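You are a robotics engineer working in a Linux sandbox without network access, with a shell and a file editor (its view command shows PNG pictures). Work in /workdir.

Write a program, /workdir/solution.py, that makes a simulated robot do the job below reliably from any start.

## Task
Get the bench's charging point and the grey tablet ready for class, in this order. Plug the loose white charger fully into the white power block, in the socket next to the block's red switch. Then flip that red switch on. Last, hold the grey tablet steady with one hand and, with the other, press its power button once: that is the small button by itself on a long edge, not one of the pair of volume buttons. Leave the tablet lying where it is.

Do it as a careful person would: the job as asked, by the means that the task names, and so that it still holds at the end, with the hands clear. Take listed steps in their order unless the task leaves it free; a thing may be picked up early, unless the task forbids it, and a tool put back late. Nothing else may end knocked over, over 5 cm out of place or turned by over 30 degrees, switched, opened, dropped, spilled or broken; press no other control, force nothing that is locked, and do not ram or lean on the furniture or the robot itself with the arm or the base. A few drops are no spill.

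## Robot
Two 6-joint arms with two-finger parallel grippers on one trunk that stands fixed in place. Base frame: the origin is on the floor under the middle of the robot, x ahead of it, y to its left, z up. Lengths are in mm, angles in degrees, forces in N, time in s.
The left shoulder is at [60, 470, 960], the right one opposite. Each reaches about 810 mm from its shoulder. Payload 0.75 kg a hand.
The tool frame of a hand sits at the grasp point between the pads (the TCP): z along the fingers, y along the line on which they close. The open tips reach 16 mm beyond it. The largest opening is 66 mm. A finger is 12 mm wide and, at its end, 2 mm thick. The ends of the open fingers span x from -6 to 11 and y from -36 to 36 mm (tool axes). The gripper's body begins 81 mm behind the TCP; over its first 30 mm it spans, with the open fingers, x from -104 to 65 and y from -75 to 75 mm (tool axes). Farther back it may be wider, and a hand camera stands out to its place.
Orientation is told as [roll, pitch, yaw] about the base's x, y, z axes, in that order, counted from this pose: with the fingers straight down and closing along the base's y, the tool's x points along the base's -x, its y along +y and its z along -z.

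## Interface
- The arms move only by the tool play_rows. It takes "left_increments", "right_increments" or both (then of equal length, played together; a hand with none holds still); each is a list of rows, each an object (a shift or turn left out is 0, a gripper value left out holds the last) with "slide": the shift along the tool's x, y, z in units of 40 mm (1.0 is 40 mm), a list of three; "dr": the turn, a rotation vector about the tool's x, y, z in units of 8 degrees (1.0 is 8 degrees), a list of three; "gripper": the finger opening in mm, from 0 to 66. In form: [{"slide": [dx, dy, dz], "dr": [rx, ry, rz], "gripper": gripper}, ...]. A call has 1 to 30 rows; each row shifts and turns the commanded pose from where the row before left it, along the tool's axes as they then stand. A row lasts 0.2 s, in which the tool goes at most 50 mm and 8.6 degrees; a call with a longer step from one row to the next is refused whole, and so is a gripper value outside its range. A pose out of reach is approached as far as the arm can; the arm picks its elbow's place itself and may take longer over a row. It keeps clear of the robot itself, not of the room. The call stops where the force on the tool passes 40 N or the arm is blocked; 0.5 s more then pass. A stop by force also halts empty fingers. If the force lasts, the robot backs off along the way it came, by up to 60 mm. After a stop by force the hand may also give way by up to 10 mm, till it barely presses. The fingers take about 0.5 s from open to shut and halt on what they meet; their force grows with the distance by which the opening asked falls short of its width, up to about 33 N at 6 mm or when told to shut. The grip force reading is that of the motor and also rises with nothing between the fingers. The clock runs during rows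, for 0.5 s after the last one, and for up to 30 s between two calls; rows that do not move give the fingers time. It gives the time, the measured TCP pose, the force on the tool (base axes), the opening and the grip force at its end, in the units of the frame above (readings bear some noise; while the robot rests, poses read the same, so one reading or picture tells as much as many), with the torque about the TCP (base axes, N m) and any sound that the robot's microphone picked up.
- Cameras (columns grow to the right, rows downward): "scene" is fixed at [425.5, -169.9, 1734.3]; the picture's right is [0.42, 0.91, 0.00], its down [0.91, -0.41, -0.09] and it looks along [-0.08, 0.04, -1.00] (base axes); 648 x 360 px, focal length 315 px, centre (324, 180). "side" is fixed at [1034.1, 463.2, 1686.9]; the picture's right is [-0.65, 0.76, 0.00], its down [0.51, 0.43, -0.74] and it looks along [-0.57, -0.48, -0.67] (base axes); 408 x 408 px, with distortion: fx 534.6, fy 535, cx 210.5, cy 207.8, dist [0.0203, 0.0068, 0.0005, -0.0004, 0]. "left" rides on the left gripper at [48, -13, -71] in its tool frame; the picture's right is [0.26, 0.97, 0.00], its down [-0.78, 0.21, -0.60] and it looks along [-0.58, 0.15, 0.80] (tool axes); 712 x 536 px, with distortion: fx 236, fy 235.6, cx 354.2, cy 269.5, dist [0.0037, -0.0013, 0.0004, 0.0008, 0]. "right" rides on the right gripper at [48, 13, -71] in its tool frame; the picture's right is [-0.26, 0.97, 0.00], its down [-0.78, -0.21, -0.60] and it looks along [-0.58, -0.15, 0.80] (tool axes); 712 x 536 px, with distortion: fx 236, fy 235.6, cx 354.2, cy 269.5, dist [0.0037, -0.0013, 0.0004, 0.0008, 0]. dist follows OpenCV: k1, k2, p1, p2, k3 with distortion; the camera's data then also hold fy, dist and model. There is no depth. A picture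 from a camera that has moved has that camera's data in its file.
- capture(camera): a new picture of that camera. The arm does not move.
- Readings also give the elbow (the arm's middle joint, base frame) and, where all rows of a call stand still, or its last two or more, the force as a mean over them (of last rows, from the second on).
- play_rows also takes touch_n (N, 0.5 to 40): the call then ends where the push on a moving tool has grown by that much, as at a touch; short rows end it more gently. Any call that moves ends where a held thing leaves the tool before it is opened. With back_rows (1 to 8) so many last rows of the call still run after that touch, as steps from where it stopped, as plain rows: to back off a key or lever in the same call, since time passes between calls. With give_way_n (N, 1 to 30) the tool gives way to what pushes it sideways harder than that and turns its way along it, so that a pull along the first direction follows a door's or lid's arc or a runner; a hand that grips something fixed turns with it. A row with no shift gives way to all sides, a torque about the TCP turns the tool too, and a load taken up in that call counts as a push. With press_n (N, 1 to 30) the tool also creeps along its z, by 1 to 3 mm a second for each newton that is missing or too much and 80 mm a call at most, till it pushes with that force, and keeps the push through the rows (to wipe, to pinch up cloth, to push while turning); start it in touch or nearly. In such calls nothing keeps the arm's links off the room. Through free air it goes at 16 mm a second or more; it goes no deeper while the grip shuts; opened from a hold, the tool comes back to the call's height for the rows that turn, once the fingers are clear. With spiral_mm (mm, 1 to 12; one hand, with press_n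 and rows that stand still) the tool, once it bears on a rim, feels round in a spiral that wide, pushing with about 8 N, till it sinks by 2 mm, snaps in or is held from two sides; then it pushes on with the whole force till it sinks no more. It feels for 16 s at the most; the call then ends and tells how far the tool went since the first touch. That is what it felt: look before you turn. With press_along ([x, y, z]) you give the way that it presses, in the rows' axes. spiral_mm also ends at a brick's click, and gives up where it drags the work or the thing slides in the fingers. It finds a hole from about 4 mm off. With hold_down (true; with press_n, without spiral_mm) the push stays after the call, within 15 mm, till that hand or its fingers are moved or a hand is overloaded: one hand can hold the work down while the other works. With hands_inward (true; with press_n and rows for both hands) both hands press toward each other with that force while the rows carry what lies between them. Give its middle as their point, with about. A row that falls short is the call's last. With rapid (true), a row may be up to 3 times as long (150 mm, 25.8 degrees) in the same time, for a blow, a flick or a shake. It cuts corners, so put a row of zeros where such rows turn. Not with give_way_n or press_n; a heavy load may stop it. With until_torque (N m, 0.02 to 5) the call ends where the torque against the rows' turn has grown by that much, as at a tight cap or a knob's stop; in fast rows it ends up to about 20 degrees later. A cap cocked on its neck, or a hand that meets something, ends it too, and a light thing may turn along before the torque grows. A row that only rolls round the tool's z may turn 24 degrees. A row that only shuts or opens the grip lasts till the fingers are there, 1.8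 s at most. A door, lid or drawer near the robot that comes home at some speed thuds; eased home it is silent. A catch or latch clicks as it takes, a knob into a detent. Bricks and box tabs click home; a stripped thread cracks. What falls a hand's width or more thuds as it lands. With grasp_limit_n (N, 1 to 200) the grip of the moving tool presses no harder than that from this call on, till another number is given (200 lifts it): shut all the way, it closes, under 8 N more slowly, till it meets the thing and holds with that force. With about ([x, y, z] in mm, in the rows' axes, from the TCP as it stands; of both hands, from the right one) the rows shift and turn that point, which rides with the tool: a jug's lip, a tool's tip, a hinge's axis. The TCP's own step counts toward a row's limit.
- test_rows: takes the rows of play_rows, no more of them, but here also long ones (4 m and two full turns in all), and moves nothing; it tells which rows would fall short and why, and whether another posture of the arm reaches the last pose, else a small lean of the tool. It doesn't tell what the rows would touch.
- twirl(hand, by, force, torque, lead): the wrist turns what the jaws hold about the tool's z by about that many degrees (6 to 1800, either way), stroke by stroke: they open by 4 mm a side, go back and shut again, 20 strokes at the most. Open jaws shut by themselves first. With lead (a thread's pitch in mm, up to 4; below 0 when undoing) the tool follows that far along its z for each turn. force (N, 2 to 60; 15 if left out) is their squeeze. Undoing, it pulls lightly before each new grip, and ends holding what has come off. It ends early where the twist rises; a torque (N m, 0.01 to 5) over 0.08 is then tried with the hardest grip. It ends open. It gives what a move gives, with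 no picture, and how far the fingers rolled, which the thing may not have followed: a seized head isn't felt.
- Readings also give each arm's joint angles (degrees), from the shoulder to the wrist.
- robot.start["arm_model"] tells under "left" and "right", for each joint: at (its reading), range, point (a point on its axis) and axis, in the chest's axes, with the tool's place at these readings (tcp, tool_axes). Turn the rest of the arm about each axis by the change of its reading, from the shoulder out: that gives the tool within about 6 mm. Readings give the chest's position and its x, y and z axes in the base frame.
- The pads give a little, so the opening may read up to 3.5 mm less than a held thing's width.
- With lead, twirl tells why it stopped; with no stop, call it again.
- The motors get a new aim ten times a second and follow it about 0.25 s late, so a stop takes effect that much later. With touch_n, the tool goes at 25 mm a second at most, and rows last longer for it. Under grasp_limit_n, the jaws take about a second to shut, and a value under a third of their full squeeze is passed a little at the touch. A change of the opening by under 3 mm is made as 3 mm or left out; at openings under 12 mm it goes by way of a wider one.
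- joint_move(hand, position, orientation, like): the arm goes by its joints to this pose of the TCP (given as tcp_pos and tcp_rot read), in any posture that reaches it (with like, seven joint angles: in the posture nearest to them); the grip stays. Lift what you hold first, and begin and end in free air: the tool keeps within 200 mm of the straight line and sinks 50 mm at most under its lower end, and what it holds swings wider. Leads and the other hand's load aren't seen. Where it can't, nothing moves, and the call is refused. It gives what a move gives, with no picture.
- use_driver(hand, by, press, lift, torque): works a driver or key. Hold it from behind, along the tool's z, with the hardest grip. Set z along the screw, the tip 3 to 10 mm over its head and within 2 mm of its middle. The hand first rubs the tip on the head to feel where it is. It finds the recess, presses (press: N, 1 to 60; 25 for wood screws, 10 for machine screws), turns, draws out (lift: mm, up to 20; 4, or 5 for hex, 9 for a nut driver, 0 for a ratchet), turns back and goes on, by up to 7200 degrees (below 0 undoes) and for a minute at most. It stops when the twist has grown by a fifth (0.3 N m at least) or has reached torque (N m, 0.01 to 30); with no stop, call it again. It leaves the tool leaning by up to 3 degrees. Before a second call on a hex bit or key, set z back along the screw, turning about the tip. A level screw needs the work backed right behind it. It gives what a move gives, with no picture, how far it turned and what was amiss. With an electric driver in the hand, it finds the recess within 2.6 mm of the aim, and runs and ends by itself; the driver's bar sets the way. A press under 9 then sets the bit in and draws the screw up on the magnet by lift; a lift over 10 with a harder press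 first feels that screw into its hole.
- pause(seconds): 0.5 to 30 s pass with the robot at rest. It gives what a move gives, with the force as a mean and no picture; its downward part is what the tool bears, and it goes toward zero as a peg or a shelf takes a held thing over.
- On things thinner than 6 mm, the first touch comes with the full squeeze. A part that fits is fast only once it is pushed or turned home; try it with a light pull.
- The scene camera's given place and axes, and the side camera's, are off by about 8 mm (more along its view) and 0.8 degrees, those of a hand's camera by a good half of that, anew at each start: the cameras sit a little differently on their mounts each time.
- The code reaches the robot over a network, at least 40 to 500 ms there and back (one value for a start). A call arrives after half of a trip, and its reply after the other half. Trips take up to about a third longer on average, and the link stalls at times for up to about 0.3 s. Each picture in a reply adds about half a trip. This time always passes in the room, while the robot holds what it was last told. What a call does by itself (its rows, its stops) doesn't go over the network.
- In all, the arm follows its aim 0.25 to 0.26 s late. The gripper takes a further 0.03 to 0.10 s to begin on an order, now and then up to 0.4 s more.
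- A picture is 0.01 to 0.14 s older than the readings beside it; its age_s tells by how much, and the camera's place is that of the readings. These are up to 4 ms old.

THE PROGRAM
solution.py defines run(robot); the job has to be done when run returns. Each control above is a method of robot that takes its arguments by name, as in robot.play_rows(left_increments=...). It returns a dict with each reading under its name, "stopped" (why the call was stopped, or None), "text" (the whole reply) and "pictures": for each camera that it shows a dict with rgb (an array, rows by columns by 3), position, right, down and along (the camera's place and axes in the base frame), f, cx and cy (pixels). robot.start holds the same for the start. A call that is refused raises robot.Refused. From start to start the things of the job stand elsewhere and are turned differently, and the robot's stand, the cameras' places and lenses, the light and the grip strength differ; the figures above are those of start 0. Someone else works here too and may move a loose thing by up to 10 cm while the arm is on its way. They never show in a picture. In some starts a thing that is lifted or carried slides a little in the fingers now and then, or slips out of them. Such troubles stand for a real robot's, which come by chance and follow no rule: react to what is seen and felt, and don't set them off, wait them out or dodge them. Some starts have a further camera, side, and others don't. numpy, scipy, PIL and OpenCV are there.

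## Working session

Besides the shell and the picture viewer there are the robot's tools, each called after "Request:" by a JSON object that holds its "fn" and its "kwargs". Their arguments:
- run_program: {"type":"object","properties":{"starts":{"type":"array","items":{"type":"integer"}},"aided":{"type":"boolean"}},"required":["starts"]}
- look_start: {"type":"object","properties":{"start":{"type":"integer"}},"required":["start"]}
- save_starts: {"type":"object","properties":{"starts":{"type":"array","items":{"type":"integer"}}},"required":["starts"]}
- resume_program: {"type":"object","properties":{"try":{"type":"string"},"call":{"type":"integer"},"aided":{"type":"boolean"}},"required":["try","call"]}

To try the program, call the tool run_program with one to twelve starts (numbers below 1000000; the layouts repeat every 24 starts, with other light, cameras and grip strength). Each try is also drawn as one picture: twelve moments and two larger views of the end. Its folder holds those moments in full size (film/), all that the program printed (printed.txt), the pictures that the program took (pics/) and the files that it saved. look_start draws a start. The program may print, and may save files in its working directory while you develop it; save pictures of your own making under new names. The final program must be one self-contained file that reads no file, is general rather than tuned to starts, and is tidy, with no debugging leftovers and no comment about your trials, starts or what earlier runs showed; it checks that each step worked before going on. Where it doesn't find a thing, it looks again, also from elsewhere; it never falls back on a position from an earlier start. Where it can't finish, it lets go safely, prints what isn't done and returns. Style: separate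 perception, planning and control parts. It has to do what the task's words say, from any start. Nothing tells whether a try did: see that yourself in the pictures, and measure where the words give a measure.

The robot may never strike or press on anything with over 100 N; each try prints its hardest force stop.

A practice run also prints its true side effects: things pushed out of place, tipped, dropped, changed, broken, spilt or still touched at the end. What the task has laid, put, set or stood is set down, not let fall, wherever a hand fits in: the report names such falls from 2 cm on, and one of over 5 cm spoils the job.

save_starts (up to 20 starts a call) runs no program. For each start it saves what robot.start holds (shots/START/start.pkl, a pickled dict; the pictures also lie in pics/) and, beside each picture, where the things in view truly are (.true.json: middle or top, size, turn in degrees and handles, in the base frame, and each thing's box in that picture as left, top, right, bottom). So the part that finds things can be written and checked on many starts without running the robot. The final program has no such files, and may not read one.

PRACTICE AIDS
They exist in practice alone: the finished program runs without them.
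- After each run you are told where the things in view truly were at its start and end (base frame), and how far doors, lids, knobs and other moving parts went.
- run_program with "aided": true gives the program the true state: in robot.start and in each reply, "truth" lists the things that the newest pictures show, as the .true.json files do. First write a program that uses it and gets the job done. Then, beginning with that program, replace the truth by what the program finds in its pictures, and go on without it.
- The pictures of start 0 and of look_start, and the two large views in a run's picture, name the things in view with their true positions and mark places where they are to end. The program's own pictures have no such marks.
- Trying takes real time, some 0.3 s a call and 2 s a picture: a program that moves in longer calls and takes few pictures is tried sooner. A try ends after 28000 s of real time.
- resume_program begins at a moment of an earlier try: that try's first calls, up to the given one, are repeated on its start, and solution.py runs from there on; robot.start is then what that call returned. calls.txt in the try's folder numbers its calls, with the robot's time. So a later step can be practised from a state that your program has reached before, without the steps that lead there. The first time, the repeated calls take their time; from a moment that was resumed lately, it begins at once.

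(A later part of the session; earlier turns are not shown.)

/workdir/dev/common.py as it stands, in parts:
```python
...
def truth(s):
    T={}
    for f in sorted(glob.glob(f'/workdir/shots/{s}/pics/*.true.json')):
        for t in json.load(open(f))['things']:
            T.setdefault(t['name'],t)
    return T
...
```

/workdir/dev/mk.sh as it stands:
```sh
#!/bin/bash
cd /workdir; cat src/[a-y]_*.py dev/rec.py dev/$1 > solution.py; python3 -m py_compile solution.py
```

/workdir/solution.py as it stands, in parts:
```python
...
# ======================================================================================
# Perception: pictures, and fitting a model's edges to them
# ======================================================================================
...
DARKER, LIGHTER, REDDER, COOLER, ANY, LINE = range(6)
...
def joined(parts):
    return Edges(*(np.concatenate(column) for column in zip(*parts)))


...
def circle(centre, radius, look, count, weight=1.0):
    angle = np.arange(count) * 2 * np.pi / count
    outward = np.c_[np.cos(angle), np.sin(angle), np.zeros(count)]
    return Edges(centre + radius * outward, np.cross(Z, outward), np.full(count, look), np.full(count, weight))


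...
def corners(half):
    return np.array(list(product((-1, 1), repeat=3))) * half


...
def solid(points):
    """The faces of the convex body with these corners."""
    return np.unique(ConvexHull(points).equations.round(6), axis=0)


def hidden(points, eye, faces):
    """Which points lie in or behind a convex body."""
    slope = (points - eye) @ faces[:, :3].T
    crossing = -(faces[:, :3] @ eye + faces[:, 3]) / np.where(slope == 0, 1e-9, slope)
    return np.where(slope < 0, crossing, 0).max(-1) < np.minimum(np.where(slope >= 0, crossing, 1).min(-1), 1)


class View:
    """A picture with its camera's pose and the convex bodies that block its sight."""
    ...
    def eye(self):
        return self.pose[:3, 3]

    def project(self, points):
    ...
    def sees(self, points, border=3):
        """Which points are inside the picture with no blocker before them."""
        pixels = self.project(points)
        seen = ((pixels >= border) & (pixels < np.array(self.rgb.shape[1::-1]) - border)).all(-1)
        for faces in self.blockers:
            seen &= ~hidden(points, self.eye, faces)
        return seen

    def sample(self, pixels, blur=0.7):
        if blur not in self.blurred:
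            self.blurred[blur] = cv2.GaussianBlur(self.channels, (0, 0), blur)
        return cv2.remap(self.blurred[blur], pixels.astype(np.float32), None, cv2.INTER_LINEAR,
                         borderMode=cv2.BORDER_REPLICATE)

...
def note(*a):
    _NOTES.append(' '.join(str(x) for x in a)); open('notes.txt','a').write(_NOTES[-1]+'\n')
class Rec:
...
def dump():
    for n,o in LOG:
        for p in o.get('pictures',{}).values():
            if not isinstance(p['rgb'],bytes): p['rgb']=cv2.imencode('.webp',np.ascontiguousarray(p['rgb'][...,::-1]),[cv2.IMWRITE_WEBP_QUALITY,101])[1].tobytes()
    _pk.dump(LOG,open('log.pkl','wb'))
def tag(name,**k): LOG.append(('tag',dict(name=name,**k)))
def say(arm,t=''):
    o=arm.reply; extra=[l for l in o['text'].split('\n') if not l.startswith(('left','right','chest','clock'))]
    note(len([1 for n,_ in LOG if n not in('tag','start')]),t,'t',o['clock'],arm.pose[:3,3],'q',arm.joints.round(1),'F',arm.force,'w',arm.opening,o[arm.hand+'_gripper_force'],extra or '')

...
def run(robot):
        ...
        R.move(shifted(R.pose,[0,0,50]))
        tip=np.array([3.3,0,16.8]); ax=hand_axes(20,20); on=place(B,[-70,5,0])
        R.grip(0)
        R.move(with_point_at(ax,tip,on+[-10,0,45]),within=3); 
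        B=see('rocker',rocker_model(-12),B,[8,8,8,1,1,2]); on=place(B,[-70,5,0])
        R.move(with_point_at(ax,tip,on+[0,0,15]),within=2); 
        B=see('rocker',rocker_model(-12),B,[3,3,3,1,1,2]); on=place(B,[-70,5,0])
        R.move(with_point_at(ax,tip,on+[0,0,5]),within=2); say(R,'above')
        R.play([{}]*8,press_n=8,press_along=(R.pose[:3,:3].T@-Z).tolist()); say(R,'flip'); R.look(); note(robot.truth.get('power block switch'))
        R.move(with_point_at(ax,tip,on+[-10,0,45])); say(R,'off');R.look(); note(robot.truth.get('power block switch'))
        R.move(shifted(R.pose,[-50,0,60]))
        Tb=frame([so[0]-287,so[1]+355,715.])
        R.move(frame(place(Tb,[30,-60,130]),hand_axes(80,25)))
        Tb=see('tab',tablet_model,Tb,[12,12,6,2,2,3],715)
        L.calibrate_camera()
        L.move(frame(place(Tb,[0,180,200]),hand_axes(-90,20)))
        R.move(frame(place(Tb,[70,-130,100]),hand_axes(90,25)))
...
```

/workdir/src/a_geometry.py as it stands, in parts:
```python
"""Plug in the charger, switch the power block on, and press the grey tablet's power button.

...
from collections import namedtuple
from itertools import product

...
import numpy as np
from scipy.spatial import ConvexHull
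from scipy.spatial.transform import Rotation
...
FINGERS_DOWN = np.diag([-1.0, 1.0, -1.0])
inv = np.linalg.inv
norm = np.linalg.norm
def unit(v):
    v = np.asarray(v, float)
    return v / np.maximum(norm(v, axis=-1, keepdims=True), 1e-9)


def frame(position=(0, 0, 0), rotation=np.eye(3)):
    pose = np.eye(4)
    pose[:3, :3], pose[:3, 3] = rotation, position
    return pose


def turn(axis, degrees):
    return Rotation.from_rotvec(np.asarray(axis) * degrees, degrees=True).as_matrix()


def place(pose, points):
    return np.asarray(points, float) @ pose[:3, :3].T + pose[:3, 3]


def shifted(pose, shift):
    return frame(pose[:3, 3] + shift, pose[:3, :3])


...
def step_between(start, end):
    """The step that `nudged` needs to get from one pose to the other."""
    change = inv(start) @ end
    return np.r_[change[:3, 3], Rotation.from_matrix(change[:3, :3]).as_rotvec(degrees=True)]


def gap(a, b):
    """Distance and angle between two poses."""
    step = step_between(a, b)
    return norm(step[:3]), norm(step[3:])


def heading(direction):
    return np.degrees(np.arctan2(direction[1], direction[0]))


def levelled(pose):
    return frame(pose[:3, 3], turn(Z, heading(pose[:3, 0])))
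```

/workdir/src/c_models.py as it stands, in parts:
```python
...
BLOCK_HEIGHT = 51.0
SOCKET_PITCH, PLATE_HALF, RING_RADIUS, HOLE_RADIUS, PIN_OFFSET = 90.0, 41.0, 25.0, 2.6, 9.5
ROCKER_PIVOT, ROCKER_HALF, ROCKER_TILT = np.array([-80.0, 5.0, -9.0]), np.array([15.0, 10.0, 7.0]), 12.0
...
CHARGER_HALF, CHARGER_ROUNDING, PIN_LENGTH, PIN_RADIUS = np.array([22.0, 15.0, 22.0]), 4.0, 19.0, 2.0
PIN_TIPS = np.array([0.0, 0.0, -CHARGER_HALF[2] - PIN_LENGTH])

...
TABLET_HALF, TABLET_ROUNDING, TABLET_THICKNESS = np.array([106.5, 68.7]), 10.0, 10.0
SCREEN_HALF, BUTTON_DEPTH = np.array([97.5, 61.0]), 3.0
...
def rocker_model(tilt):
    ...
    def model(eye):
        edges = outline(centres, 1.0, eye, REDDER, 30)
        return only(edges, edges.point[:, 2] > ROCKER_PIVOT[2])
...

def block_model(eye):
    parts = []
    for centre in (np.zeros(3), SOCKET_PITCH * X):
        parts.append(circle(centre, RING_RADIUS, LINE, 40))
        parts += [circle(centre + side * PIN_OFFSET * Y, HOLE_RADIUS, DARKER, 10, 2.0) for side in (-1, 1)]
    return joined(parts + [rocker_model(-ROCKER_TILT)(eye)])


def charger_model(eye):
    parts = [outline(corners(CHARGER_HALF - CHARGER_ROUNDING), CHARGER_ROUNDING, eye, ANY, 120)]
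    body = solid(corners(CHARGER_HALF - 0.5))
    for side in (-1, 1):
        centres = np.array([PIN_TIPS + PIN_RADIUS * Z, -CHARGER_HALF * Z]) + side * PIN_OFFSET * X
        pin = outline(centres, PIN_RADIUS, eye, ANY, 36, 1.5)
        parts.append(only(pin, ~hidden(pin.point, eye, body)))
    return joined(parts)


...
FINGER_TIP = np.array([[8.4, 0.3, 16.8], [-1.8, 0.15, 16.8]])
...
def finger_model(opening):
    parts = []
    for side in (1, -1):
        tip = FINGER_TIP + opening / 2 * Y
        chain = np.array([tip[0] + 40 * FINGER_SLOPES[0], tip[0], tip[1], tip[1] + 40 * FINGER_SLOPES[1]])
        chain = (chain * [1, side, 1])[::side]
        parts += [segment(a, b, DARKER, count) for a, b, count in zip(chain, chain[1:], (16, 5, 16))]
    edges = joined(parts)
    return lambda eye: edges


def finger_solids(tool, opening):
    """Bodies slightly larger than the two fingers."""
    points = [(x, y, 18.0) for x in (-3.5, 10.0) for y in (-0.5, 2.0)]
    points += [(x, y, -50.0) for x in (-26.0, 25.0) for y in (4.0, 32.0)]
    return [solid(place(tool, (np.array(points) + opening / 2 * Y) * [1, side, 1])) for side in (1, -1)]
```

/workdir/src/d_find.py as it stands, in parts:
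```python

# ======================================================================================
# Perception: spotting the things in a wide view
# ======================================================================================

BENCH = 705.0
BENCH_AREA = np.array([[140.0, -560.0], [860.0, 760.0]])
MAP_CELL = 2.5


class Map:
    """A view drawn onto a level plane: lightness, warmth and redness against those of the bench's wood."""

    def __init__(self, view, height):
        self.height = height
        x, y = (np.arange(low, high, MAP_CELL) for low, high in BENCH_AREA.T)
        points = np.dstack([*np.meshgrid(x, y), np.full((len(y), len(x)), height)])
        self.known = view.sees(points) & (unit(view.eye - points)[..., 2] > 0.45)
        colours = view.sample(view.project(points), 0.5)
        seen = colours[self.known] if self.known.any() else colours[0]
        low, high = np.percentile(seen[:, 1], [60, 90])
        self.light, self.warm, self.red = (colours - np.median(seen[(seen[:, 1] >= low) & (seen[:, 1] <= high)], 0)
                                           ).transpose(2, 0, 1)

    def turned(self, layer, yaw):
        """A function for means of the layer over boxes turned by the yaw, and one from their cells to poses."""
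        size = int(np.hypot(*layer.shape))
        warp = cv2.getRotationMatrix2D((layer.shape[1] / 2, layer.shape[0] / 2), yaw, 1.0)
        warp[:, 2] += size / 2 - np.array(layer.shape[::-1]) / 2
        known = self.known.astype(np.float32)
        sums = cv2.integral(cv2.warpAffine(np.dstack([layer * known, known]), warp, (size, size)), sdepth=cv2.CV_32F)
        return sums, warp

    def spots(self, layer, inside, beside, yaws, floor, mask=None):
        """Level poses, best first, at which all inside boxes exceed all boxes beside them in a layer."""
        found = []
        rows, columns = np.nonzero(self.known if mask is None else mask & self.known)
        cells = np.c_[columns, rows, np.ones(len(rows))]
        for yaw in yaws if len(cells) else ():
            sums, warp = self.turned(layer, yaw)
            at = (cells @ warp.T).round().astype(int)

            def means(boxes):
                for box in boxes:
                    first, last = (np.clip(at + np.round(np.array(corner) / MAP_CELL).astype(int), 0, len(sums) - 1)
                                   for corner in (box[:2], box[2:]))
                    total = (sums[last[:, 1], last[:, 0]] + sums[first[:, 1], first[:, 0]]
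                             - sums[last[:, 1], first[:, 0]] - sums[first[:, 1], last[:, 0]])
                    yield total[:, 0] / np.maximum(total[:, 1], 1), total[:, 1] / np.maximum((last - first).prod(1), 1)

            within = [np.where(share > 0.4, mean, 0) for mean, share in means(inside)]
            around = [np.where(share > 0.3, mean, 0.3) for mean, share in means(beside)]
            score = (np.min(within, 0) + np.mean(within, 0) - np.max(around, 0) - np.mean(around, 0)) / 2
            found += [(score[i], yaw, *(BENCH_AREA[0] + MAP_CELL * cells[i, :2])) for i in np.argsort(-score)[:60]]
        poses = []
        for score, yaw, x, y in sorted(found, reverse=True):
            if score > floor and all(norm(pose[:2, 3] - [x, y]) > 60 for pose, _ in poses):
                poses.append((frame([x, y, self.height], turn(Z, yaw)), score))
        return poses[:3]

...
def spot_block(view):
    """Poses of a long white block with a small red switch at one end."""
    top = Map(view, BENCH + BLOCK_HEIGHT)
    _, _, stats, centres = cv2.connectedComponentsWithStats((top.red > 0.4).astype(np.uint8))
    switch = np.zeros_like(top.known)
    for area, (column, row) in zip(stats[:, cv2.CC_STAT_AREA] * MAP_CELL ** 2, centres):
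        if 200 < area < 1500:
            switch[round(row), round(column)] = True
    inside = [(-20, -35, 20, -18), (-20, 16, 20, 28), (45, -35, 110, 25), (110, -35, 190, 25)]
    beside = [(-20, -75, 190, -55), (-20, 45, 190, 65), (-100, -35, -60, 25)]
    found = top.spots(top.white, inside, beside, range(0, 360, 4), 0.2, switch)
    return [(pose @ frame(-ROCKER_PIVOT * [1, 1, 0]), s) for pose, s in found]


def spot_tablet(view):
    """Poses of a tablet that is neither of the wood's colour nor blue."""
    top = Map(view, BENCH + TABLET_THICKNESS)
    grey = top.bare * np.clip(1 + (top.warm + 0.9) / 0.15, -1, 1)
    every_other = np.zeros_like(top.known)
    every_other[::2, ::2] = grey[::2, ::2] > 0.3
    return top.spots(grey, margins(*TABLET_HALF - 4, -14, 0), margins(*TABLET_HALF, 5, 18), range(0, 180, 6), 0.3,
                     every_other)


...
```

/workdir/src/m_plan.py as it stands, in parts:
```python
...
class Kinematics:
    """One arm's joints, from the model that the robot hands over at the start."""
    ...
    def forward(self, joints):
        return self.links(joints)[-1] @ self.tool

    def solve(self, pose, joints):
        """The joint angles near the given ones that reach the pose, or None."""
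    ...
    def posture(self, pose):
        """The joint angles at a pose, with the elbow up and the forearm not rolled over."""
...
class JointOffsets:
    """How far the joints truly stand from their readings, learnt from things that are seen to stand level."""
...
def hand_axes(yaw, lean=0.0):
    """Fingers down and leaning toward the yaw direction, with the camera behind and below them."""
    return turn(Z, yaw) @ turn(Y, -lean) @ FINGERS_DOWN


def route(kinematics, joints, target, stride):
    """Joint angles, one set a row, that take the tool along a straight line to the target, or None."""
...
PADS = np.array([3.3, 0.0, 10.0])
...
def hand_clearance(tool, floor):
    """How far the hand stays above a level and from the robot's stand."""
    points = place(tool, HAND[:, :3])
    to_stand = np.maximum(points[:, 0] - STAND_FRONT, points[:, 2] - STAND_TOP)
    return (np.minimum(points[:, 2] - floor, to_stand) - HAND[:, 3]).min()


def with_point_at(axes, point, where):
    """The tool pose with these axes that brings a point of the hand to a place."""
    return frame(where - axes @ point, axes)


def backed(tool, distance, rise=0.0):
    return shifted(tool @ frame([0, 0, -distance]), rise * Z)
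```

```bash
cd /workdir; python3 - <<'E'
s=open('src/d_find.py').read()
s=s.replace('''    inside = [(-20, -35, 20, -18), (-20, 16, 20, 28), (45, -35, 110, 25), (110, -35, 190, 25)]
    beside = [(-20, -75, 190, -55), (-20, 45, 190, 65), (-100, -35, -60, 25)]
    found = top.spots(top.white, inside, beside, range(0, 360, 4), 0.2, switch)
    return [(pose @ frame(-ROCKER_PIVOT * [1, 1, 0]), s) for pose, s in found]''','''    inside = [(-20, -35, 20, -18), (-20, 16, 20, 28), (45, -45, 190, -5), (45, -5, 190, 35)]
    beside = [(-20, -78, 190, -58), (-20, 48, 190, 68), (-100, -35, -60, 25)]
    found = top.spots(top.white, inside, beside, range(0, 360, 3), 0.15, switch)
    return [pose @ frame(-ROCKER_PIVOT * [1, 1, 0]) for pose in found]''')
s=s.replace("> 60 for pose, _ in poses","> 60 for pose in poses").replace("poses.append((frame([x, y, self.height], turn(Z, yaw)), score))","poses.append(frame([x, y, self.height], turn(Z, yaw)))").replace("return poses[:3]","return poses[:5]")
s=s.replace("np.clip(1 + (top.warm + 0.9) / 0.15, -1, 1)","np.clip(1 + (top.warm + 0.65) / 0.1, -1, 1)").replace("range(0, 180, 6), 0.3,","range(0, 180, 5), 0.2,")
s+='''

# ======================================================================================
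# Perception: measuring the things from near by
# ======================================================================================

def measure_block(view, rough):
    fit = fit_model(view, block_model(), rough, [10, 10, 8, 4, 4, 4])
    return fit if fit.support > 0.65 and fit.seen > 90 else None


def measure_tablet(view, rough):
    fit = fit_model(view, tablet_model, rough, [10, 10, 6, 3, 3, 4])
    return fit if fit.support > 0.6 and fit.seen > 110 else None


def measure_charger(view, rough):
    fits = [fit_model(view, charger_model, frame(np.r_[rough[:2, 3], BENCH - PIN_TIPS[2]], turn(Z, yaw)),
                      [8, 8, 4, 1.5, 1.5, 15]) for yaw in range(0, 180, 45)]
    best = max(fits, key=lambda fit: fit.support)
    if best.support < 0.7 or best.seen < 90:
        return None
    ways = [best.pose, best.pose @ frame(rotation=turn(Z, 180))]
    return best._replace(pose=max(ways, key=lambda pose: lead_evidence(view, pose)))


def lead_evidence(view, charger):
    """How much paler than its sides the place is where the lead would leave the charger."""
    line = LEAD_ROOT - np.arange(4.0, 20.0)[:, None] * X
    line = line[~hidden(line, place(inv(charger), view.eye), solid(corners(CHARGER_HALF)))]
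    if len(line) < 3:
        return 0.1
    middle, left, right = (view.sample(view.project(place(charger, line + side * Y))) @ [1, -1, 0]
                           for side in (0, 8, -8))
    return float(np.mean(middle - np.maximum(left, right)) + np.mean(middle - (left + right) / 2))


def find_power_button(view, tablet):
    """Where along the tablet's -y edge a pale button sits by itself, or None."""
    along = np.arange(-95.0, 95.0)
    points = place(tablet, [[(x, -TABLET_HALF[1] - 0.3, z) for x in along] for z in np.arange(-6.0, -0.9, 0.5)])
    seen = view.sees(points).all(0)
    light = view.sample(view.project(points), 0.5)[..., 0]
    pale = cv2.blur(light - median_filter(light, (1, 61), mode="mirror"), (3, 3)).max(0) * seen
    marks, count = label_runs(pale > max(0.08, 0.45 * np.percentile(pale, 95)))
    runs = [along[marks == mark + 1] for mark in range(count)]
    buttons = np.array([run.mean() for run in runs if 7 <= len(run) <= 22])
    alone = [x for x in buttons if (np.abs(buttons - x) < 40).sum() == 1 and seen[np.abs(along - x) < 32].all()]
    return alone[0] if len(alone) == 1 and len(buttons) >= 3 else None


def screen_is_lit(view, tablet):
    x, y = np.meshgrid(*(np.linspace(-0.9, 0.9, 24) * half for half in SCREEN_HALF))
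    points = place(tablet, np.dstack([x, y, 0 * x]))
    coloured = np.abs(view.sample(view.project(points))[..., 1]) > 0.5
    return coloured[view.sees(points)].sum() > max(0.3 * view.sees(points).sum(), 10)
'''
open('src/d_find.py','w').write(s)
s=open('src/a_geometry.py').read()
s=s.replace("from scipy.spatial import ConvexHull","from scipy.ndimage import label as label_runs, median_filter\nfrom scipy.spatial import ConvexHull")
open('src/a_geometry.py','w').write(s)
s=open('src/c_models.py').read()
a=s.index('def block_model'); b=s.index('def charger_model')
s=s[:a]+'''def block_model(tilt=-ROCKER_TILT):
    parts, rocker = [], rocker_model(tilt)
    for centre in (np.zeros(3), SOCKET_PITCH * X):
        parts.append(circle(centre, RING_RADIUS, LINE, 40))
        parts += [circle(centre + side * PIN_OFFSET * Y, HOLE_RADIUS, DARKER, 10, 2.0) for side in (-1, 1)]
    return lambda eye: joined(parts + [rocker(eye)])


'''+s[b:]
s=s.replace("PIN_TIPS = np.array([0.0, 0.0, -CHARGER_HALF[2] - PIN_LENGTH])","PIN_TIPS, LEAD_ROOT = np.array([0.0, 0.0, -CHARGER_HALF[2] - PIN_LENGTH]), np.array([-22.0, 0.0, 5.0])\nSEATED_HEIGHT = 24.0")
s+='''

def charger_solid(charger):
    return solid(place(charger, corners(CHARGER_HALF + 1.5)))
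'''
open('src/c_models.py','w').write(s)

s=open('src/m_plan.py').read()
s+='''

def best_of(options):
    """The plan with the highest merit among (merit, plan) pairs, or None."""
    return max(options, key=lambda option: option[0], default=(0, None))[1]


def ease(kinematics, poses):
    """The smallest joint margin over some poses."""
    return min(kinematics.margin(kinematics.posture(pose)) for pose in poses)


def plan_view(kinematics, point, distance, yaw=None, lean=10.0):
    """A tool pose, as near to the wished yaw and lean as can be, whose camera sees a point from a distance."""
    outward = heading(point - kinematics.shoulder)
    options = []
    for swing, extra in product((0, -20, 20, -40, 40), (0, 10, 20, 30)):
        axes = hand_axes((outward if yaw is None else yaw) + swing, lean + extra)
        tool = with_point_at(axes, np.array([48.0, 0, -71]) + distance * unit([-0.16, 0, 1]), point)
        margin = ease(kinematics, [tool])
        if margin > 0 and hand_clearance(tool, BENCH + 80) > 15:
            options.append((min(margin, 8) - 0.1 * (abs(swing) + extra), tool))
    return best_of(options)


Grasp = namedtuple("Grasp", "tool seat")


def plan_grasp(kinematics, charger, block):
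    """How to take the charger (the tool's pose on it) and to seat it (its pose on the block), or None."""
    options = []
    for side, lean in product((180, 0), range(15, 50, 5)):
        tool = with_point_at(hand_axes(side, lean), PADS, 4 * Z)
        pick = charger @ tool
        clearance = min(hand_clearance(pose, BENCH) for pose in (pick, backed(pick, 65, 15)))
        reach = ease(kinematics, [pick, backed(pick, 65, 15), backed(pick, 0, 70)])
        for yaw in (-90, 90) if clearance > 8 and reach > 0 else ():
            seat = frame(SEATED_HEIGHT * Z, turn(Z, yaw))
            margin = min(reach, ease(kinematics, [block @ seat @ tool, shifted(block @ seat @ tool, 50 * Z)]))
            if margin > 0:
                merit = min(margin, 8) + 0.3 * min(clearance, 20) - 0.2 * abs(lean - 35) + 5 * (side == 180)
                options.append((merit, Grasp(tool, seat)))
    return best_of(options)


def plan_poke(kinematics, point, yaw, lean, tip, other=None):
    """A tool pose that has a point of the fingertips at a place, with about this yaw and lean."""
    options = []
    for extra, sway in product((0, -5, 4, 8, 12), (0, -8, 8, -16, 16, -24, 24)):
        axes = turn(Z, yaw) @ turn(X, sway) @ hand_axes(0, lean + extra)
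        tool = with_point_at(axes, tip, point)
        margin = ease(kinematics, [tool, backed(tool, 0, 60)])
        if margin > 0:
            options.append((min(margin, 12) - 0.4 * abs(extra) - 0.15 * abs(sway), tool))
    return best_of(options)
'''
open('src/m_plan.py','w').write(s)
E
cat > src/p_control.py <<'E'


# ======================================================================================
# Control
# ======================================================================================

class Trouble(Exception):
    """A step could not be done."""


class Arm:
    """One arm with its gripper and camera."""

    # Friction lets each joint rest this far to either side of its command.
    PLAY = np.array([0.15, 1.2, 0.4, 0.3, 0.35, 0.3])
    # The slack that is left when a stop has set the command to the measured pose.
    SLACK_AFTER_STOP = np.array([0.0, 0.9, 0.0, 0.0, 0.0, 0.0])
    OPEN = 66.0

    def __init__(self, robot, hand):
        self.robot, self.hand = robot, hand
        self.kinematics = Kinematics(robot.start, hand)
        self.offsets = JointOffsets(self.kinematics)
        self.slack, self.heard = np.zeros(6), []
        self.read(robot.start)
        self.stated_mount = self.mount = inv(self.pose) @ View(robot.start["pictures"][hand]).pose
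        self.mount_support = 0.55

    def read(self, reply):
        self.reply = reply
        rotation = Rotation.from_euler("xyz", reply[self.hand + "_tcp_rot"], degrees=True).as_matrix()
        rough = np.array(reply[self.hand + "_joint angles"])[Kinematics.JOINTS]
        exact = self.kinematics.solve(frame(reply[self.hand + "_tcp_pos"], rotation @ FINGERS_DOWN), rough)
        self.joints = rough if exact is None else exact
        self.force = np.array(reply[self.hand + "_ft_force"])
        self.opening = reply[self.hand + "_width"]
        self.heard += [sound.strip() for sound in reply.get("heard", "").split(",") if sound]

    @property
    def pose(self):
        """Where the tool truly is, as far as is known."""
        return self.kinematics.forward(self.joints + self.offsets.values)

    def play(self, rows, **options):
        """Play any number of rows; gives the reason of a stop, or None."""
        for first in range(0, len(rows), 30):
            self.read(self.robot.play_rows(**{self.hand + "_increments": rows[first:first + 30]}, **options))
            if self.reply["stopped"]:
                self.slack = self.SLACK_AFTER_STOP
                break
        return self.reply["stopped"]

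    @staticmethod
    def rows_through(poses):
        rows = []
        for start, end in zip(poses, poses[1:]):
            step = step_between(start, end)
            count = int(max(norm(step[:3]) / 45.0, norm(step[3:]) / 8.0)) + 1
            for done in range(count):
                slide = turn(step[3:], -done / count) @ step[:3]
                rows.append({"slide": (slide / count / 40).tolist(), "dr": (step[3:] / count / 8).tolist()})
        return rows

    def follow(self, path, **options):
        """Play a path of joint readings, with the commands leading each joint by its friction."""
        slack = self.slack
        aims = [self.joints + slack]
        for before, after in zip([self.joints] + path, path):
            needed = np.clip(slack + 8 * (after - before), -self.PLAY, self.PLAY)
            if len(path) > 1 and np.abs(needed - slack).max() > 0.8:
                aims.append(before + needed)
            slack = needed
            aims.append(after + slack)
        limits = self.kinematics.limits
        aims = np.clip(aims, limits[:, 0] + 1, limits[:, 1] - 1)
        stopped = self.play(self.rows_through([self.kinematics.forward(aim) for aim in aims]), **options)
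        if not stopped:
            self.slack = np.clip(aims[-1] - self.joints, -self.PLAY, self.PLAY)
        return stopped

    def path_through(self, targets, stride):
        path = [self.joints + self.offsets.values]
        for target in targets:
            stretch = route(self.kinematics, path[-1], target, stride)
            if stretch is None:
                raise Trouble(f"the {self.hand} hand cannot reach {target[:3, 3].round()}")
            path += stretch
        return [joints - self.offsets.values for joints in path[1:]]

    def move(self, *targets, stride=35.0, within=None):
        """Go through some poses; with a tolerance, correct until the readings are that near to the last."""
        for _ in range(4):
            stopped = self.follow(self.path_through(targets, stride))
            if stopped:
                raise Trouble(f"the {self.hand} arm was {stopped}")
            targets = targets[-1:]
            distance, angle = gap(self.pose, targets[0])
            if within is None or (distance < within and angle < max(within, 0.8)):
                break

    def rise(self, height):
        """Go straight up until the tool is at least this high, drawing in where the reach is short."""
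        inward = unit((self.kinematics.shoulder - self.pose[:3, 3]) * [1, 1, 0])
        lift = height - self.pose[2, 3]
        for draw in (0, 15, 30, 60) if lift > 3 else ():
            target = shifted(self.pose, lift * Z + draw * inward)
            if draw == 60 or ease(self.kinematics, [target]) > 0:
                return self.move(target, stride=25.0)

    def travel(self, target, height=BENCH + 130, within=None):
        """Go to a pose, passing over the things on the bench."""
        self.rise(height)
        above = shifted(target, max(height - target[2, 3], 0) * Z)
        self.move(*([above, target] if above[2, 3] > target[2, 3] + 3 else [target]), within=within)

    def press(self, direction, force, seconds, **options):
        """Creep along a direction until the tool pushes with a force."""
        aim = self.path_through([shifted(self.pose, 5 * direction)], 35.0)[-1]
        slack = np.clip(8 * (aim - self.joints), -self.PLAY, self.PLAY)
        along = (self.pose[:3, :3].T @ direction).tolist()
        stopped = self.play([{}] * round(seconds * 5), press_n=force, press_along=along, **options)
        if not stopped:
            self.slack = slack
        return stopped

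    def tap(self, start, shift, stride):
        """Push in from a pose and come straight back; gives the sounds heard."""
        self.heard = []
        deepest = shifted(start, shift)
        if self.follow(self.path_through([deepest, deepest, start], stride)):
            self.move(start, stride=stride)
        return self.heard

    def grip(self, opening):
        if abs(opening - self.opening) > 1:
            self.play([{"gripper": float(opening)}, {}])

    def look(self, calibrate=False):
        """A picture from the hand; with calibrate, the open fingers in it tell where the camera really sits."""
        view = View(self.robot.capture(camera=self.hand)["pictures"][self.hand], self.stated_mount)
        if calibrate and self.opening > self.OPEN - 1 and self.mount_support < 0.9:
            fit = fit_model(view, finger_model(self.opening), np.eye(4), [4, 4, 5, 0.4, 0.4, 0.4])
            if fit.support > self.mount_support:
                self.mount, self.mount_support = inv(fit.pose) @ self.stated_mount, fit.support
        view.pose, view.blockers = self.pose @ self.mount, finger_solids(self.pose, self.opening)
        return view

    def learn(self, fit, height):
        """Better the joint offsets from a thing just seen standing level; gives its corrected pose."""
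        relative = inv(self.pose) @ fit.pose
        self.offsets.learn(self.joints, relative, fit.spread, height)
        return self.pose @ relative

    def park(self):
        """Go to the arm's own side, out of the fixed cameras' sight of the bench."""
        self.travel(frame([330, 0.85 * self.kinematics.shoulder[1], BENCH + 270], hand_axes(0)))
E
cat > src/r_job.py <<'E'


# ======================================================================================
# The job
# ======================================================================================

Kind = namedtuple("Kind", "name spot measure distance lean")
BLOCK = Kind("power block", spot_block, measure_block, 190.0, 15.0)
CHARGER = Kind("charger", spot_charger, measure_charger, 190.0, 10.0)
TABLET = Kind("grey tablet", spot_tablet, measure_tablet, 230.0, 20.0)

TIP_MIDDLE = FINGER_TIP.mean(0) * [1, 0, 1]
TIP_LOWER, TIP_UPPER = FINGER_TIP * [1, 0, 1]


class Job:
    def __init__(self, robot):
        self.robot = robot
        self.right, self.left = Arm(robot, "right"), Arm(robot, "left")
        self.block = self.charger = self.tablet = self.hold = None

    # ---- Finding things ----

    def sightings(self, kind, arm):
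        """Rough poses of a thing: from the fixed cameras, then from the hand at several places."""
        arm.park()
        cameras = [camera for camera in ("scene", "side") if camera in self.robot.start["pictures"]]
        views = [View(self.robot.capture(camera=camera)["pictures"][camera]) for camera in cameras]
        for rank in zip_longest(*(kind.spot(view) for view in views)):
            yield from (pose for pose in rank if pose is not None)
        side = np.sign(arm.kinematics.shoulder[1])
        for x, y in ((360, 120), (560, 260), (340, -60), (520, 60), (360, 320)):
            lookout = plan_view(arm.kinematics, np.array([x, side * y, BENCH]), 340.0)
            if lookout is not None:
                arm.travel(lookout)
                yield from kind.spot(arm.look())

    def inspect(self, kind, arm, rough, yaw=None):
        """Measure a thing from above, at or near a rough pose; gives the fit and its view, or None."""
        for _ in range(3):
            middle = rough[:3, 3]
            tool = plan_view(arm.kinematics, middle, kind.distance, yaw, kind.lean)
            if tool is None:
                return None
            arm.grip(arm.OPEN)
            arm.travel(tool)
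            view = arm.look(calibrate=True)
            near = [pose for pose in kind.spot(view) if norm(pose[:2, 3] - middle[:2]) < 150]
            near = [pose for pose in near if self.may_be(kind, pose)]
            fit = next(filter(None, (kind.measure(view, pose) for pose in near[:2] + [rough])), None)
            rough = fit.pose if fit else near[0] if near else rough
            if norm(rough[:2, 3] - middle[:2]) < (45 if fit else 20):
                return fit and (fit, view)
        return None

    def may_be(self, kind, pose):
        """Parts of the block are as white as the charger."""
        if kind is not CHARGER:
            return True
        x, y, _ = place(inv(self.block), pose[:3, 3])
        return not (-135 < x < 150 and abs(y) < 55)

    def find(self, kind, arm, last=None):
        """Find a thing, first where it was last seen, and measure it from near by."""
        tried = []
        for rough in chain([] if last is None else [last], self.sightings(kind, arm)):
            if self.may_be(kind, rough) and sum(norm(rough[:2, 3] - spot) < 40 for spot in tried) < 2:
                tried.append(rough[:2, 3])
                found = self.inspect(kind, arm, rough)
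                if found:
                    return found[0]
        raise Trouble(f"the {kind.name} was not found")

    # ---- Plugging in ----

    def plug_in(self):
        arm = self.right
        self.left.park()
        self.block = levelled(arm.learn(self.find(BLOCK, arm), BENCH + BLOCK_HEIGHT))
        for _ in range(6):
            grasp = self.pick_charger(arm)
            if grasp and self.insert_charger(arm, grasp):
                return
        raise Trouble("the charger would not go in")

    def pick_charger(self, arm):
        """Take the charger; gives the grasp, or None where it was not where it had been seen."""
        fit = self.find(CHARGER, arm, self.charger)
        self.charger = levelled(arm.learn(fit, BENCH - PIN_TIPS[2]))
        grasp = plan_grasp(arm.kinematics, self.charger, self.block)
        note('grasp',grasp and (heading(-grasp.tool[:3,0]),np.degrees(np.arccos(-grasp.tool[2,2]))),self.charger[:3,3],heading(self.charger[:3,0]),fit.support,arm.offsets.values) #D
        if grasp is None:
            raise Trouble("the charger is out of reach")
        arm.travel(backed(self.charger @ grasp.tool, 65, 15), BENCH + 165)
        for distance, doubt in ((25, [7, 7, 5, 1.5, 1.5, 4]), (0, [3, 3, 3, 1, 1, 2]), (0, [2, 2, 2, 1, 1, 1.5]),
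                                (0, [2, 2, 2, 1, 1, 1.5]), (0, [2, 2, 2, 1, 1, 1.5])):
            fit = fit_model(arm.look(), charger_model, self.charger, doubt)
            note('  approach',round(fit.support,2),fit.seen,step_between(self.charger,fit.pose),step_between(fit.pose @ grasp.tool, arm.pose)) #D
            if fit.support < (0.6 if distance else 0.45):
                arm.move(backed(arm.pose, 40, 20), stride=15.0)
                return None
            self.charger = levelled(arm.learn(fit, BENCH - PIN_TIPS[2]) if distance else fit.pose)
            miss = step_between(self.charger @ grasp.tool, arm.pose)
            if abs(miss[1]) < 1.2 and norm(miss[:3]) < 3.5:
                break
            arm.move(backed(self.charger @ grasp.tool, distance), stride=12.0, within=4.0 if distance else 1.5)
        self.hold = inv(arm.pose) @ self.charger
        arm.grip(0)
        say(arm,'shut') #D
        if self.track_charger(arm, arm.look(), settling=True):
            return grasp
        arm.grip(arm.OPEN)
        arm.move(backed(arm.pose, 40, 20), stride=15.0)
        return None

    def track_charger(self, arm, view, settling=False):
        """Measure how the charger lies between the fingers; false where it is not there."""
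        if arm.opening < 20:
            return False
        prior = arm.pose @ self.hold
        steady = fit_model(view, charger_model, prior, [1.5] * 6 if settling else [1, 0.5, 1, 0.5, 1, 0.5])
        slid = fit_model(view, charger_model, prior, [4, 0.7, 4, 0.7, 7, 0.7])
        fit = slid if slid.support > steady.support + 0.08 else steady
        note('  hold',round(steady.support,2),round(slid.support,2),step_between(prior,fit.pose)) #D
        if fit.support > 0.4:
            self.hold = inv(arm.pose) @ fit.pose
        return True

    def over_socket(self, grasp, height):
        """The tool's pose that has the pins' tips this high above the holes."""
        return self.block @ frame((height - PIN_TIPS[2]) * Z, grasp.seat[:3, :3]) @ inv(self.hold)

    def sight_socket(self, arm, grasp, doubt):
        """Measure the held charger and the block in one picture; gives the pins' tips and the twist."""
        view = arm.look()
        if not self.track_charger(arm, view):
            raise Trouble("the charger slipped out")
        charger = arm.pose @ self.hold
        view.blockers.append(charger_solid(charger))
        fit = fit_model(view, block_model(), self.block, doubt)
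        if fit.support > 0.55:
            self.block = fit.pose
        note('  socket',round(fit.support,2),fit.seen,place(inv(self.block) @ charger, PIN_TIPS),step_between(self.block @ grasp.seat, charger)[3:]) #D
        return place(inv(self.block) @ charger, PIN_TIPS), gap(self.block @ grasp.seat, charger)[1]

    def insert_charger(self, arm, grasp):
        """Carry the held charger to the socket and push it home; false where it has to be taken anew."""
        arm.move(shifted(arm.pose, 25 * Z), stride=12.0)
        if not self.track_charger(arm, arm.look(), settling=True):
            return False
        above = self.over_socket(grasp, 28)
        arm.rise(above[2, 3])
        arm.move(above, stride=25.0, within=6.0)
        say(arm,'over') #D
        self.sight_socket(arm, grasp, [8, 8, 8, 2, 2, 3])
        arm.heard = []
        for _ in range(4):
            arm.move(self.over_socket(grasp, 12), stride=8.0, within=2.5)
            for _ in range(6):
                tips, twist = self.sight_socket(arm, grasp, [2.5, 2.5, 2.5, 1, 1, 1])
                if norm(tips[:2]) < 1.0 and tips[2] < 8 and twist < 1.8:
                    break
                arm.move(self.over_socket(grasp, 5), stride=8.0, within=1.2)
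            arm.follow(arm.path_through([self.over_socket(grasp, -4)], 3.0))
            say(arm,'down') #D
            arm.press(-self.block[:3, 2], 24.0, 2.0, spiral_mm=4.0)
            say(arm,'press') #D
            tips, twist = self.sight_socket(arm, grasp, [2.5, 2.5, 2.5, 1, 1, 1])
            note(self.robot.truth.get('charger')) #D
            if "snap" in arm.heard or (tips[2] < -5 and norm(tips[:2]) < 4):
                break
        else:
            raise Trouble("the pins did not find the holes")
        if "snap" not in arm.heard:
            arm.press(-self.block[:3, 2], 30.0, 3.0)
            say(arm,'press30') #D
        arm.grip(arm.OPEN)
        arm.move(backed(arm.pose, 45, 10), stride=12.0)
        for _ in range(3):
            proud = self.charger_stands_proud(arm, grasp.seat)
            if "snap" in arm.heard or proud < 1.0:
                return True
            viewpoint = arm.pose
            self.push_home(arm, proud)
            arm.grip(arm.OPEN)
            arm.travel(viewpoint, BENCH + 160)
        raise Trouble("the charger did not go fully in")

    def charger_stands_proud(self, arm, seat):
        """How far the charger in the socket is from being fully in."""
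        view = arm.look()
        charger = fit_model(view, charger_model, self.block @ shifted(seat, 2 * Z), [2, 2, 4, 1, 1, 1])
        view.blockers.append(charger_solid(charger.pose))
        block = fit_model(view, block_model(), self.block, [2.5, 2.5, 2.5, 1, 1, 1])
        if block.support > 0.55:
            self.block = block.pose
        note('  proud',round(charger.support,2),round(block.support,2),step_between(self.block@seat,charger.pose),self.robot.truth.get('charger')) #D
        return place(inv(self.block), charger.pose[:3, 3])[2] - SEATED_HEIGHT

    def push_home(self, arm, proud):
        """Push the charger down from its top with the shut fingertips."""
        top = place(self.block, (SEATED_HEIGHT + CHARGER_HALF[2] + max(proud, 0)) * Z)
        tool = plan_poke(arm.kinematics, top, heading(top - arm.kinematics.shoulder), 25.0, TIP_LOWER)
        arm.rise(BENCH + 160)
        arm.grip(0)
        arm.travel(shifted(tool, 12 * Z), BENCH + 160, within=2.0)
        arm.follow(arm.path_through([shifted(tool, -6 * Z)], 5.0))
        say(arm,'ontop') #D
        arm.press(-Z, 28.0, 4.0)
        say(arm,'pushed') #D
        arm.rise(BENCH + 160)

    # ---- Switching on ----

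    def switch_on(self):
        arm = self.right
        end = ROCKER_PIVOT + turn(Y, -ROCKER_TILT) @ (ROCKER_HALF * [1, 0, 1] - 5 * X)
        for _ in range(2):
            spot = place(self.block, end)
            tool = plan_poke(arm.kinematics, spot, heading(spot - arm.kinematics.shoulder), 15.0, TIP_LOWER)
            if tool is None:
                raise Trouble("the switch is out of reach")
            arm.rise(BENCH + 150)
            arm.grip(0)
            for height, doubt in ((45, 7), (18, 3)):
                arm.travel(with_point_at(tool[:3, :3], TIP_LOWER, place(self.block, end) + height * Z),
                           BENCH + (150 if height > 20 else 0), within=3.0)
                fit = fit_model(arm.look(), rocker_model(-ROCKER_TILT), self.block, [doubt] * 3 + [1, 1, 1.5])
                note('  rocker',round(fit.support,2),fit.seen,step_between(self.block,fit.pose)) #D
                if fit.support > 0.7:
                    self.block = fit.pose
            start = with_point_at(tool[:3, :3], TIP_LOWER, place(self.block, end) + 6 * Z)
            for depth in (10, 16, 24, 32):
                arm.move(start, stride=8.0, within=2.0)
                heard = arm.tap(start, -(6 + depth) * Z, 6.0)
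                say(arm,'tap%d'%depth) #D
                if heard:
                    break
            if self.switch_is_on(arm):
                return
        raise Trouble("the switch did not flip")

    def switch_is_on(self, arm):
        """Look at the rocker from the side."""
        arm.rise(BENCH + 150)
        arm.grip(arm.OPEN)
        tool = plan_view(arm.kinematics, place(self.block, -30 * X), 150.0, heading(self.block[:3, 1]), 30.0)
        arm.travel(tool, BENCH + 150)
        view = arm.look()
        view.blockers.append(charger_solid(self.block @ frame(SEATED_HEIGHT * Z, turn(Z, 90))))
        rough = max((fit_model(view, block_model(tilt), self.block, [6, 6, 6, 1.5, 1.5, 2])
                     for tilt in (-ROCKER_TILT, ROCKER_TILT)), key=lambda fit: fit.support)
        off, on = (fit_model(view, rocker_model(tilt), rough.pose, [1, 1, 1, 0.5, 0.5, 0.5]).support
                   for tilt in (-ROCKER_TILT, ROCKER_TILT))
        note('  switch',round(rough.support,2),off,on,self.robot.truth.get('power block switch',{}).get('now')) #D
        self.block = rough.pose
        return on > off

    # ---- Pressing the power button ----

    def press_power(self):
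        for _ in range(3):
            presser, holder, button = self.find_button()
            if self.hold_tablet(holder, button):
                pressed = self.press_button(presser, holder, button)
                holder.rise(BENCH + 130)
                if pressed:
                    return
            holder.park()
        raise Trouble("the power button was not pressed")

    def find_button(self):
        """Find the tablet and its power button; gives the arm on the button's side, the other arm and its place."""
        for presser, holder in ((self.right, self.left), (self.left, self.right)) * 2:
            fit = self.find(TABLET, presser, self.tablet)
            self.tablet = levelled(presser.learn(fit, BENCH + TABLET_THICKNESS))
            if place(inv(self.tablet), presser.kinematics.shoulder)[1] > 0:
                self.tablet = self.tablet @ frame(rotation=turn(Z, 180))
            for distance, lean in ((170.0, 30.0), (210.0, 35.0)):
                edge = place(self.tablet, -TABLET_HALF[1] * Y)
                tool = plan_view(presser.kinematics, edge, distance, heading(self.tablet[:3, 1]), lean)
                if tool is not None:
                    presser.travel(tool)
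                    view = presser.look()
                    fit = measure_tablet(view, self.tablet)
                    button = fit and find_power_button(view, fit.pose)
                    note('  button',fit and (round(fit.support,2),fit.seen,step_between(self.tablet,fit.pose)),button) #D
                    if button is not None:
                        self.tablet = levelled(presser.learn(fit, BENCH + TABLET_THICKNESS))
                        return presser, holder, button
            presser.park()
        raise Trouble("the power button was not found")

    def hold_tablet(self, arm, button):
        """Hold the tablet down across from its button; false where it was not where it had been seen."""
        found = self.inspect(TABLET, arm, self.tablet, heading(-self.tablet[:3, 1]))
        if not found or gap(found[0].pose, self.tablet)[0] > 35:
            return False
        tablet = levelled(arm.learn(found[0], BENCH + TABLET_THICKNESS))
        if tablet[:3, 0] @ self.tablet[:3, 0] < 0:
            tablet = tablet @ frame(rotation=turn(Z, 180))
        spot = np.array([0.65 * button, 45.0, 0.0])
        tool = plan_poke(arm.kinematics, place(tablet, spot), heading(-tablet[:3, 1]), 33.0, TIP_LOWER)
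        tool = inv(tablet) @ tool
        arm.move(shifted(tablet @ tool, 45 * Z), within=5.0)
        fit = fit_model(arm.look(), tablet_model, tablet, [4, 4, 4, 1, 1, 1.5])
        note('  holdfit',round(fit.support,2),fit.seen,step_between(tablet,fit.pose),arm.offsets.values) #D
        if fit.support < 0.5:
            return False
        tool = levelled(fit.pose) @ tool
        arm.move(shifted(tool, 10 * Z), stride=12.0, within=3.0)
        arm.follow(arm.path_through([shifted(tool, -4 * Z)], 4.0))
        say(arm,'touch') #D
        stopped = arm.press(-Z, 12.0, 3.0, hold_down=True)
        say(arm,'hold'+str(arm.pose[:3,3]-tool[:3,3])) #D
        return not stopped and abs(arm.pose[2, 3] - tool[2, 3]) < 6

    def press_button(self, arm, holder, button):
        """Press the button once; false where the tablet was not where it had been seen."""
        spot = np.array([button, -TABLET_HALF[1] - 1.0, -BUTTON_DEPTH - 1.0])
        tool = plan_poke(arm.kinematics, place(self.tablet, spot), heading(self.tablet[:3, 1]), 20.0, TIP_UPPER)
        if tool is None:
            raise Trouble("the power button is out of reach")
        tool = inv(self.tablet) @ tool

        def before(distance, height=0.0):
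            return self.tablet @ shifted(tool, [0, -distance, height])

        for height, doubt in ((60, [4, 4, 4, 1, 1, 1.5]), (22, [2, 2, 2, 0.5, 0.5, 0.7])):
            arm.move(before(14, height), stride=25.0, within=3.0)
            view = arm.look()
            view.blockers += finger_solids(holder.pose, holder.opening)
            fit = fit_model(view, tablet_model, self.tablet, doubt)
            note('  near',round(fit.support,2),fit.seen,step_between(self.tablet,fit.pose),fit.spread) #D
            if fit.support < 0.45:
                arm.rise(BENCH + 130)
                return False
            self.tablet = fit.pose
        arm.grip(0)
        arm.move(before(12), stride=6.0, within=2.0)
        for depth in (3, 5.5, 8, 11, 14):
            arm.move(before(7), stride=6.0, within=1.5)
            note('  start',place(inv(self.tablet)@arm.pose,TIP_UPPER),arm.force) #D
            heard = arm.tap(before(7), (7 + depth) * self.tablet[:3, 1], 4.0)
            say(arm,'tap%d'%depth) #D
            if "click" in heard or screen_is_lit(arm.look(), self.tablet):
                break
        arm.move(before(20, 5), before(30, 70), stride=15.0)
        arm.grip(arm.OPEN)
        lit = screen_is_lit(arm.look(), self.tablet)
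        note('lit',lit) #D
        return lit or "click" in heard

    def clear_hands(self):
        for arm in (self.left, self.right):
            arm.park()


def run(robot):
    job = Job(robot)
    job.plug_in()
    job.switch_on()
    job.press_power()
    job.clear_hands()
E
sed -i 's/from itertools import product/from itertools import chain, product, zip_longest/' src/a_geometry.py
sed -i 's/        chain = np.array(\[tip/        ends = np.array([tip/; s/        chain = (chain \*/        ends = (ends */; s/zip(chain, chain\[1:\]/zip(ends, ends[1:]/' src/c_models.py
cat > dev/e5.py <<'E'

_run=run
def run(robot):
    robot=Rec(robot)
    try: _run(robot)
    finally: dump()
_look=Arm.look
def _l(self,*a,**k):
    v=_look(self,*a,**k); tag('look',hand=self.hand,pose=v.pose,tool=self.pose,opening=self.opening); return v
Arm.look=_l
_fit=fit_model
def fit_model(view,model,prior,sigma,*a,**k):
    f=_fit(view,model,prior,sigma,*a,**k); tag('fit',model=model.__qualname__.split('.')[0],prior=prior,sigma=sigma,fit=tuple(f),view=view.pose); return f
E
dev/mk.sh e5.py; python3 -m pyflakes solution.py 2>&1 | head
```

```text
python3.13: No module named pyflakes
```

Request:
{"fn": "run_program", "kwargs": {"starts": [0], "aided": true}}

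```text
start 0: the program crashed; ended at 19 s after 11 calls; force stops 0; side effects: none; picture: runs/012_start0/film.png
truly, at the start (base frame, mm): charger middle [291.0, -62.0, 736.0], turned -65.0 degrees; desk socket middle [627.0, -285.0, 746.0], turned -90.0 degrees; power block switch middle [547.0, -280.0, 748.0], turned to -12.0 degrees (shut -12.0, open 12.0); tablet middle [340.0, 70.0, 710.0], turned 90.0 degrees; grey tablet power button middle [418.0, 2.0, 712.0], slid to -0.0 (shut 0.0, open 0.0); charging plug middle [465.0, 51.0, 708.0], turned 0.0 degrees; charging lead middle [452.0, -59.0, 711.0]
truly, at the end (base frame, mm): charger middle [291.0, -62.0, 736.0], turned -65.0 degrees; desk socket middle [627.0, -285.0, 746.0], turned -90.0 degrees; power block switch middle [547.0, -280.0, 748.0], turned to -12.0 degrees (shut -12.0, open 12.0); tablet middle [340.0, 70.0, 710.0], turned 90.0 degrees; grey tablet volume up button middle [284.0, 2.0, 712.0], slid to -0.0 (shut 0.0, open 0.0); charging lead middle [452.0, -59.0, 711.0]; charging plug middle [465.0, 51.0, 708.0], turned 0.0 degrees; tablet middle [510.0, 565.0, 710.0], turned 176.0 degrees
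truly, parts that move: power block switch turns from -12 (shut) to 12 (open) degrees: -12 at the start, -12 to -12 on the way, -12 at the end; grey tablet power button slides from 0 (shut) to 0 (open) mm: -0 at the start, -0 to -0 on the way, -0 at the end; spray bottle trigger turns from 0 (shut) to 20 (open) degrees: -0 at the start, -0 to -0 on the way, -0 at the end; grey tablet volume up button slides from 0 (shut) to 0 (open) mm: -0 at the start, -0 to -0 on the way, -0 at the end
Traceback (most recent call last):
  File "solution.py", line 1285, in run
    try: _run(robot)
         ~~~~^^^^^^^
  File "solution.py", line 1249, in run
    job.plug_in()
    ~~~~~~~~~~~^^
  File "solution.py", line 969, in plug_in
    grasp = self.pick_charger(arm)
  File "solution.py", line 976, in pick_charger
    fit = self.find(CHARGER, arm, self.charger)
  File "solution.py", line 957, in find
    found = self.inspect(kind, arm, rough)
  File "solution.py", line 938, in inspect
    fit = next(filter(None, (kind.measure(view, pose) for pose in near[:2] + [rough])), None)
  File "solution.py", line 938, in <genexpr>
    fit = next(filter(None, (kind.measure(view, pose) for pose in near[:2] + [rough])), None)
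                             ~~~~~~~~~~~~^^^^^^^^^^^^
  File "solution.py", line 507, in measure_charger
    return best._replace(pose=max(ways, key=lambda pose: lead_evidence(view, pose)))
                              ~~~^^^^^^^^^^^^^^^^^^^^^^^^^^^^^^^^^^^^^^^^^^^^^^^^^^
  File "solution.py", line 507, in <lambda>
    return best._replace(pose=max(ways, key=lambda pose: lead_evidence(view, pose)))
                                                         ~~~~~~~~~~~~~^^^^^^^^^^^^
  File "solution.py", line 516, in lead_evidence
    middle, left, right = (view.sample(view.project(place(charger, line + side * Y))) @ [1, -1, 0]
    ^^^^^^^^^^^^^^^^^^^
  File "solution.py", line 516, in <genexpr>
    middle, left, right = (view.sample(view.project(place(charger, line + side * Y))) @ [1, -1, 0]
                           ~~~~~~~~~~~^^^^^^^^^^^^^^^^^^^^^^^^^^^^^^^^^^^^^^^^^^^^^^^
  File "solution.py", line 184, in sample
    return cv2.remap(self.blurred[blur], pixels.astype(np.float32), None, cv2.INTER_LINEAR,
           ~~~~~~~~~^^^^^^^^^^^^^^^^^^^^^^^^^^^^^^^^^^^^^^^^^^^^^^^^^^^^^^^^^^^^^^^^^^^^^^^
cv2.error: OpenCV(4.12.0) /io/opencv/modules/imgproc/src/imgwarp.cpp:1821: error: (-215:Assertion failed) ((map1.type() == CV_32FC2 || map1.type() == CV_16SC2) && map2.empty()) || (map1.type() == CV_32FC1 && map2.type() == CV_32FC1) in function 'remap'
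```

```bash
cd /workdir; d=$(ls -d runs/* | tail -1); cat $d/notes.txt | cut -c1-260
```

```text
cat: runs/012_start0/notes.txt: No such file or directory
```

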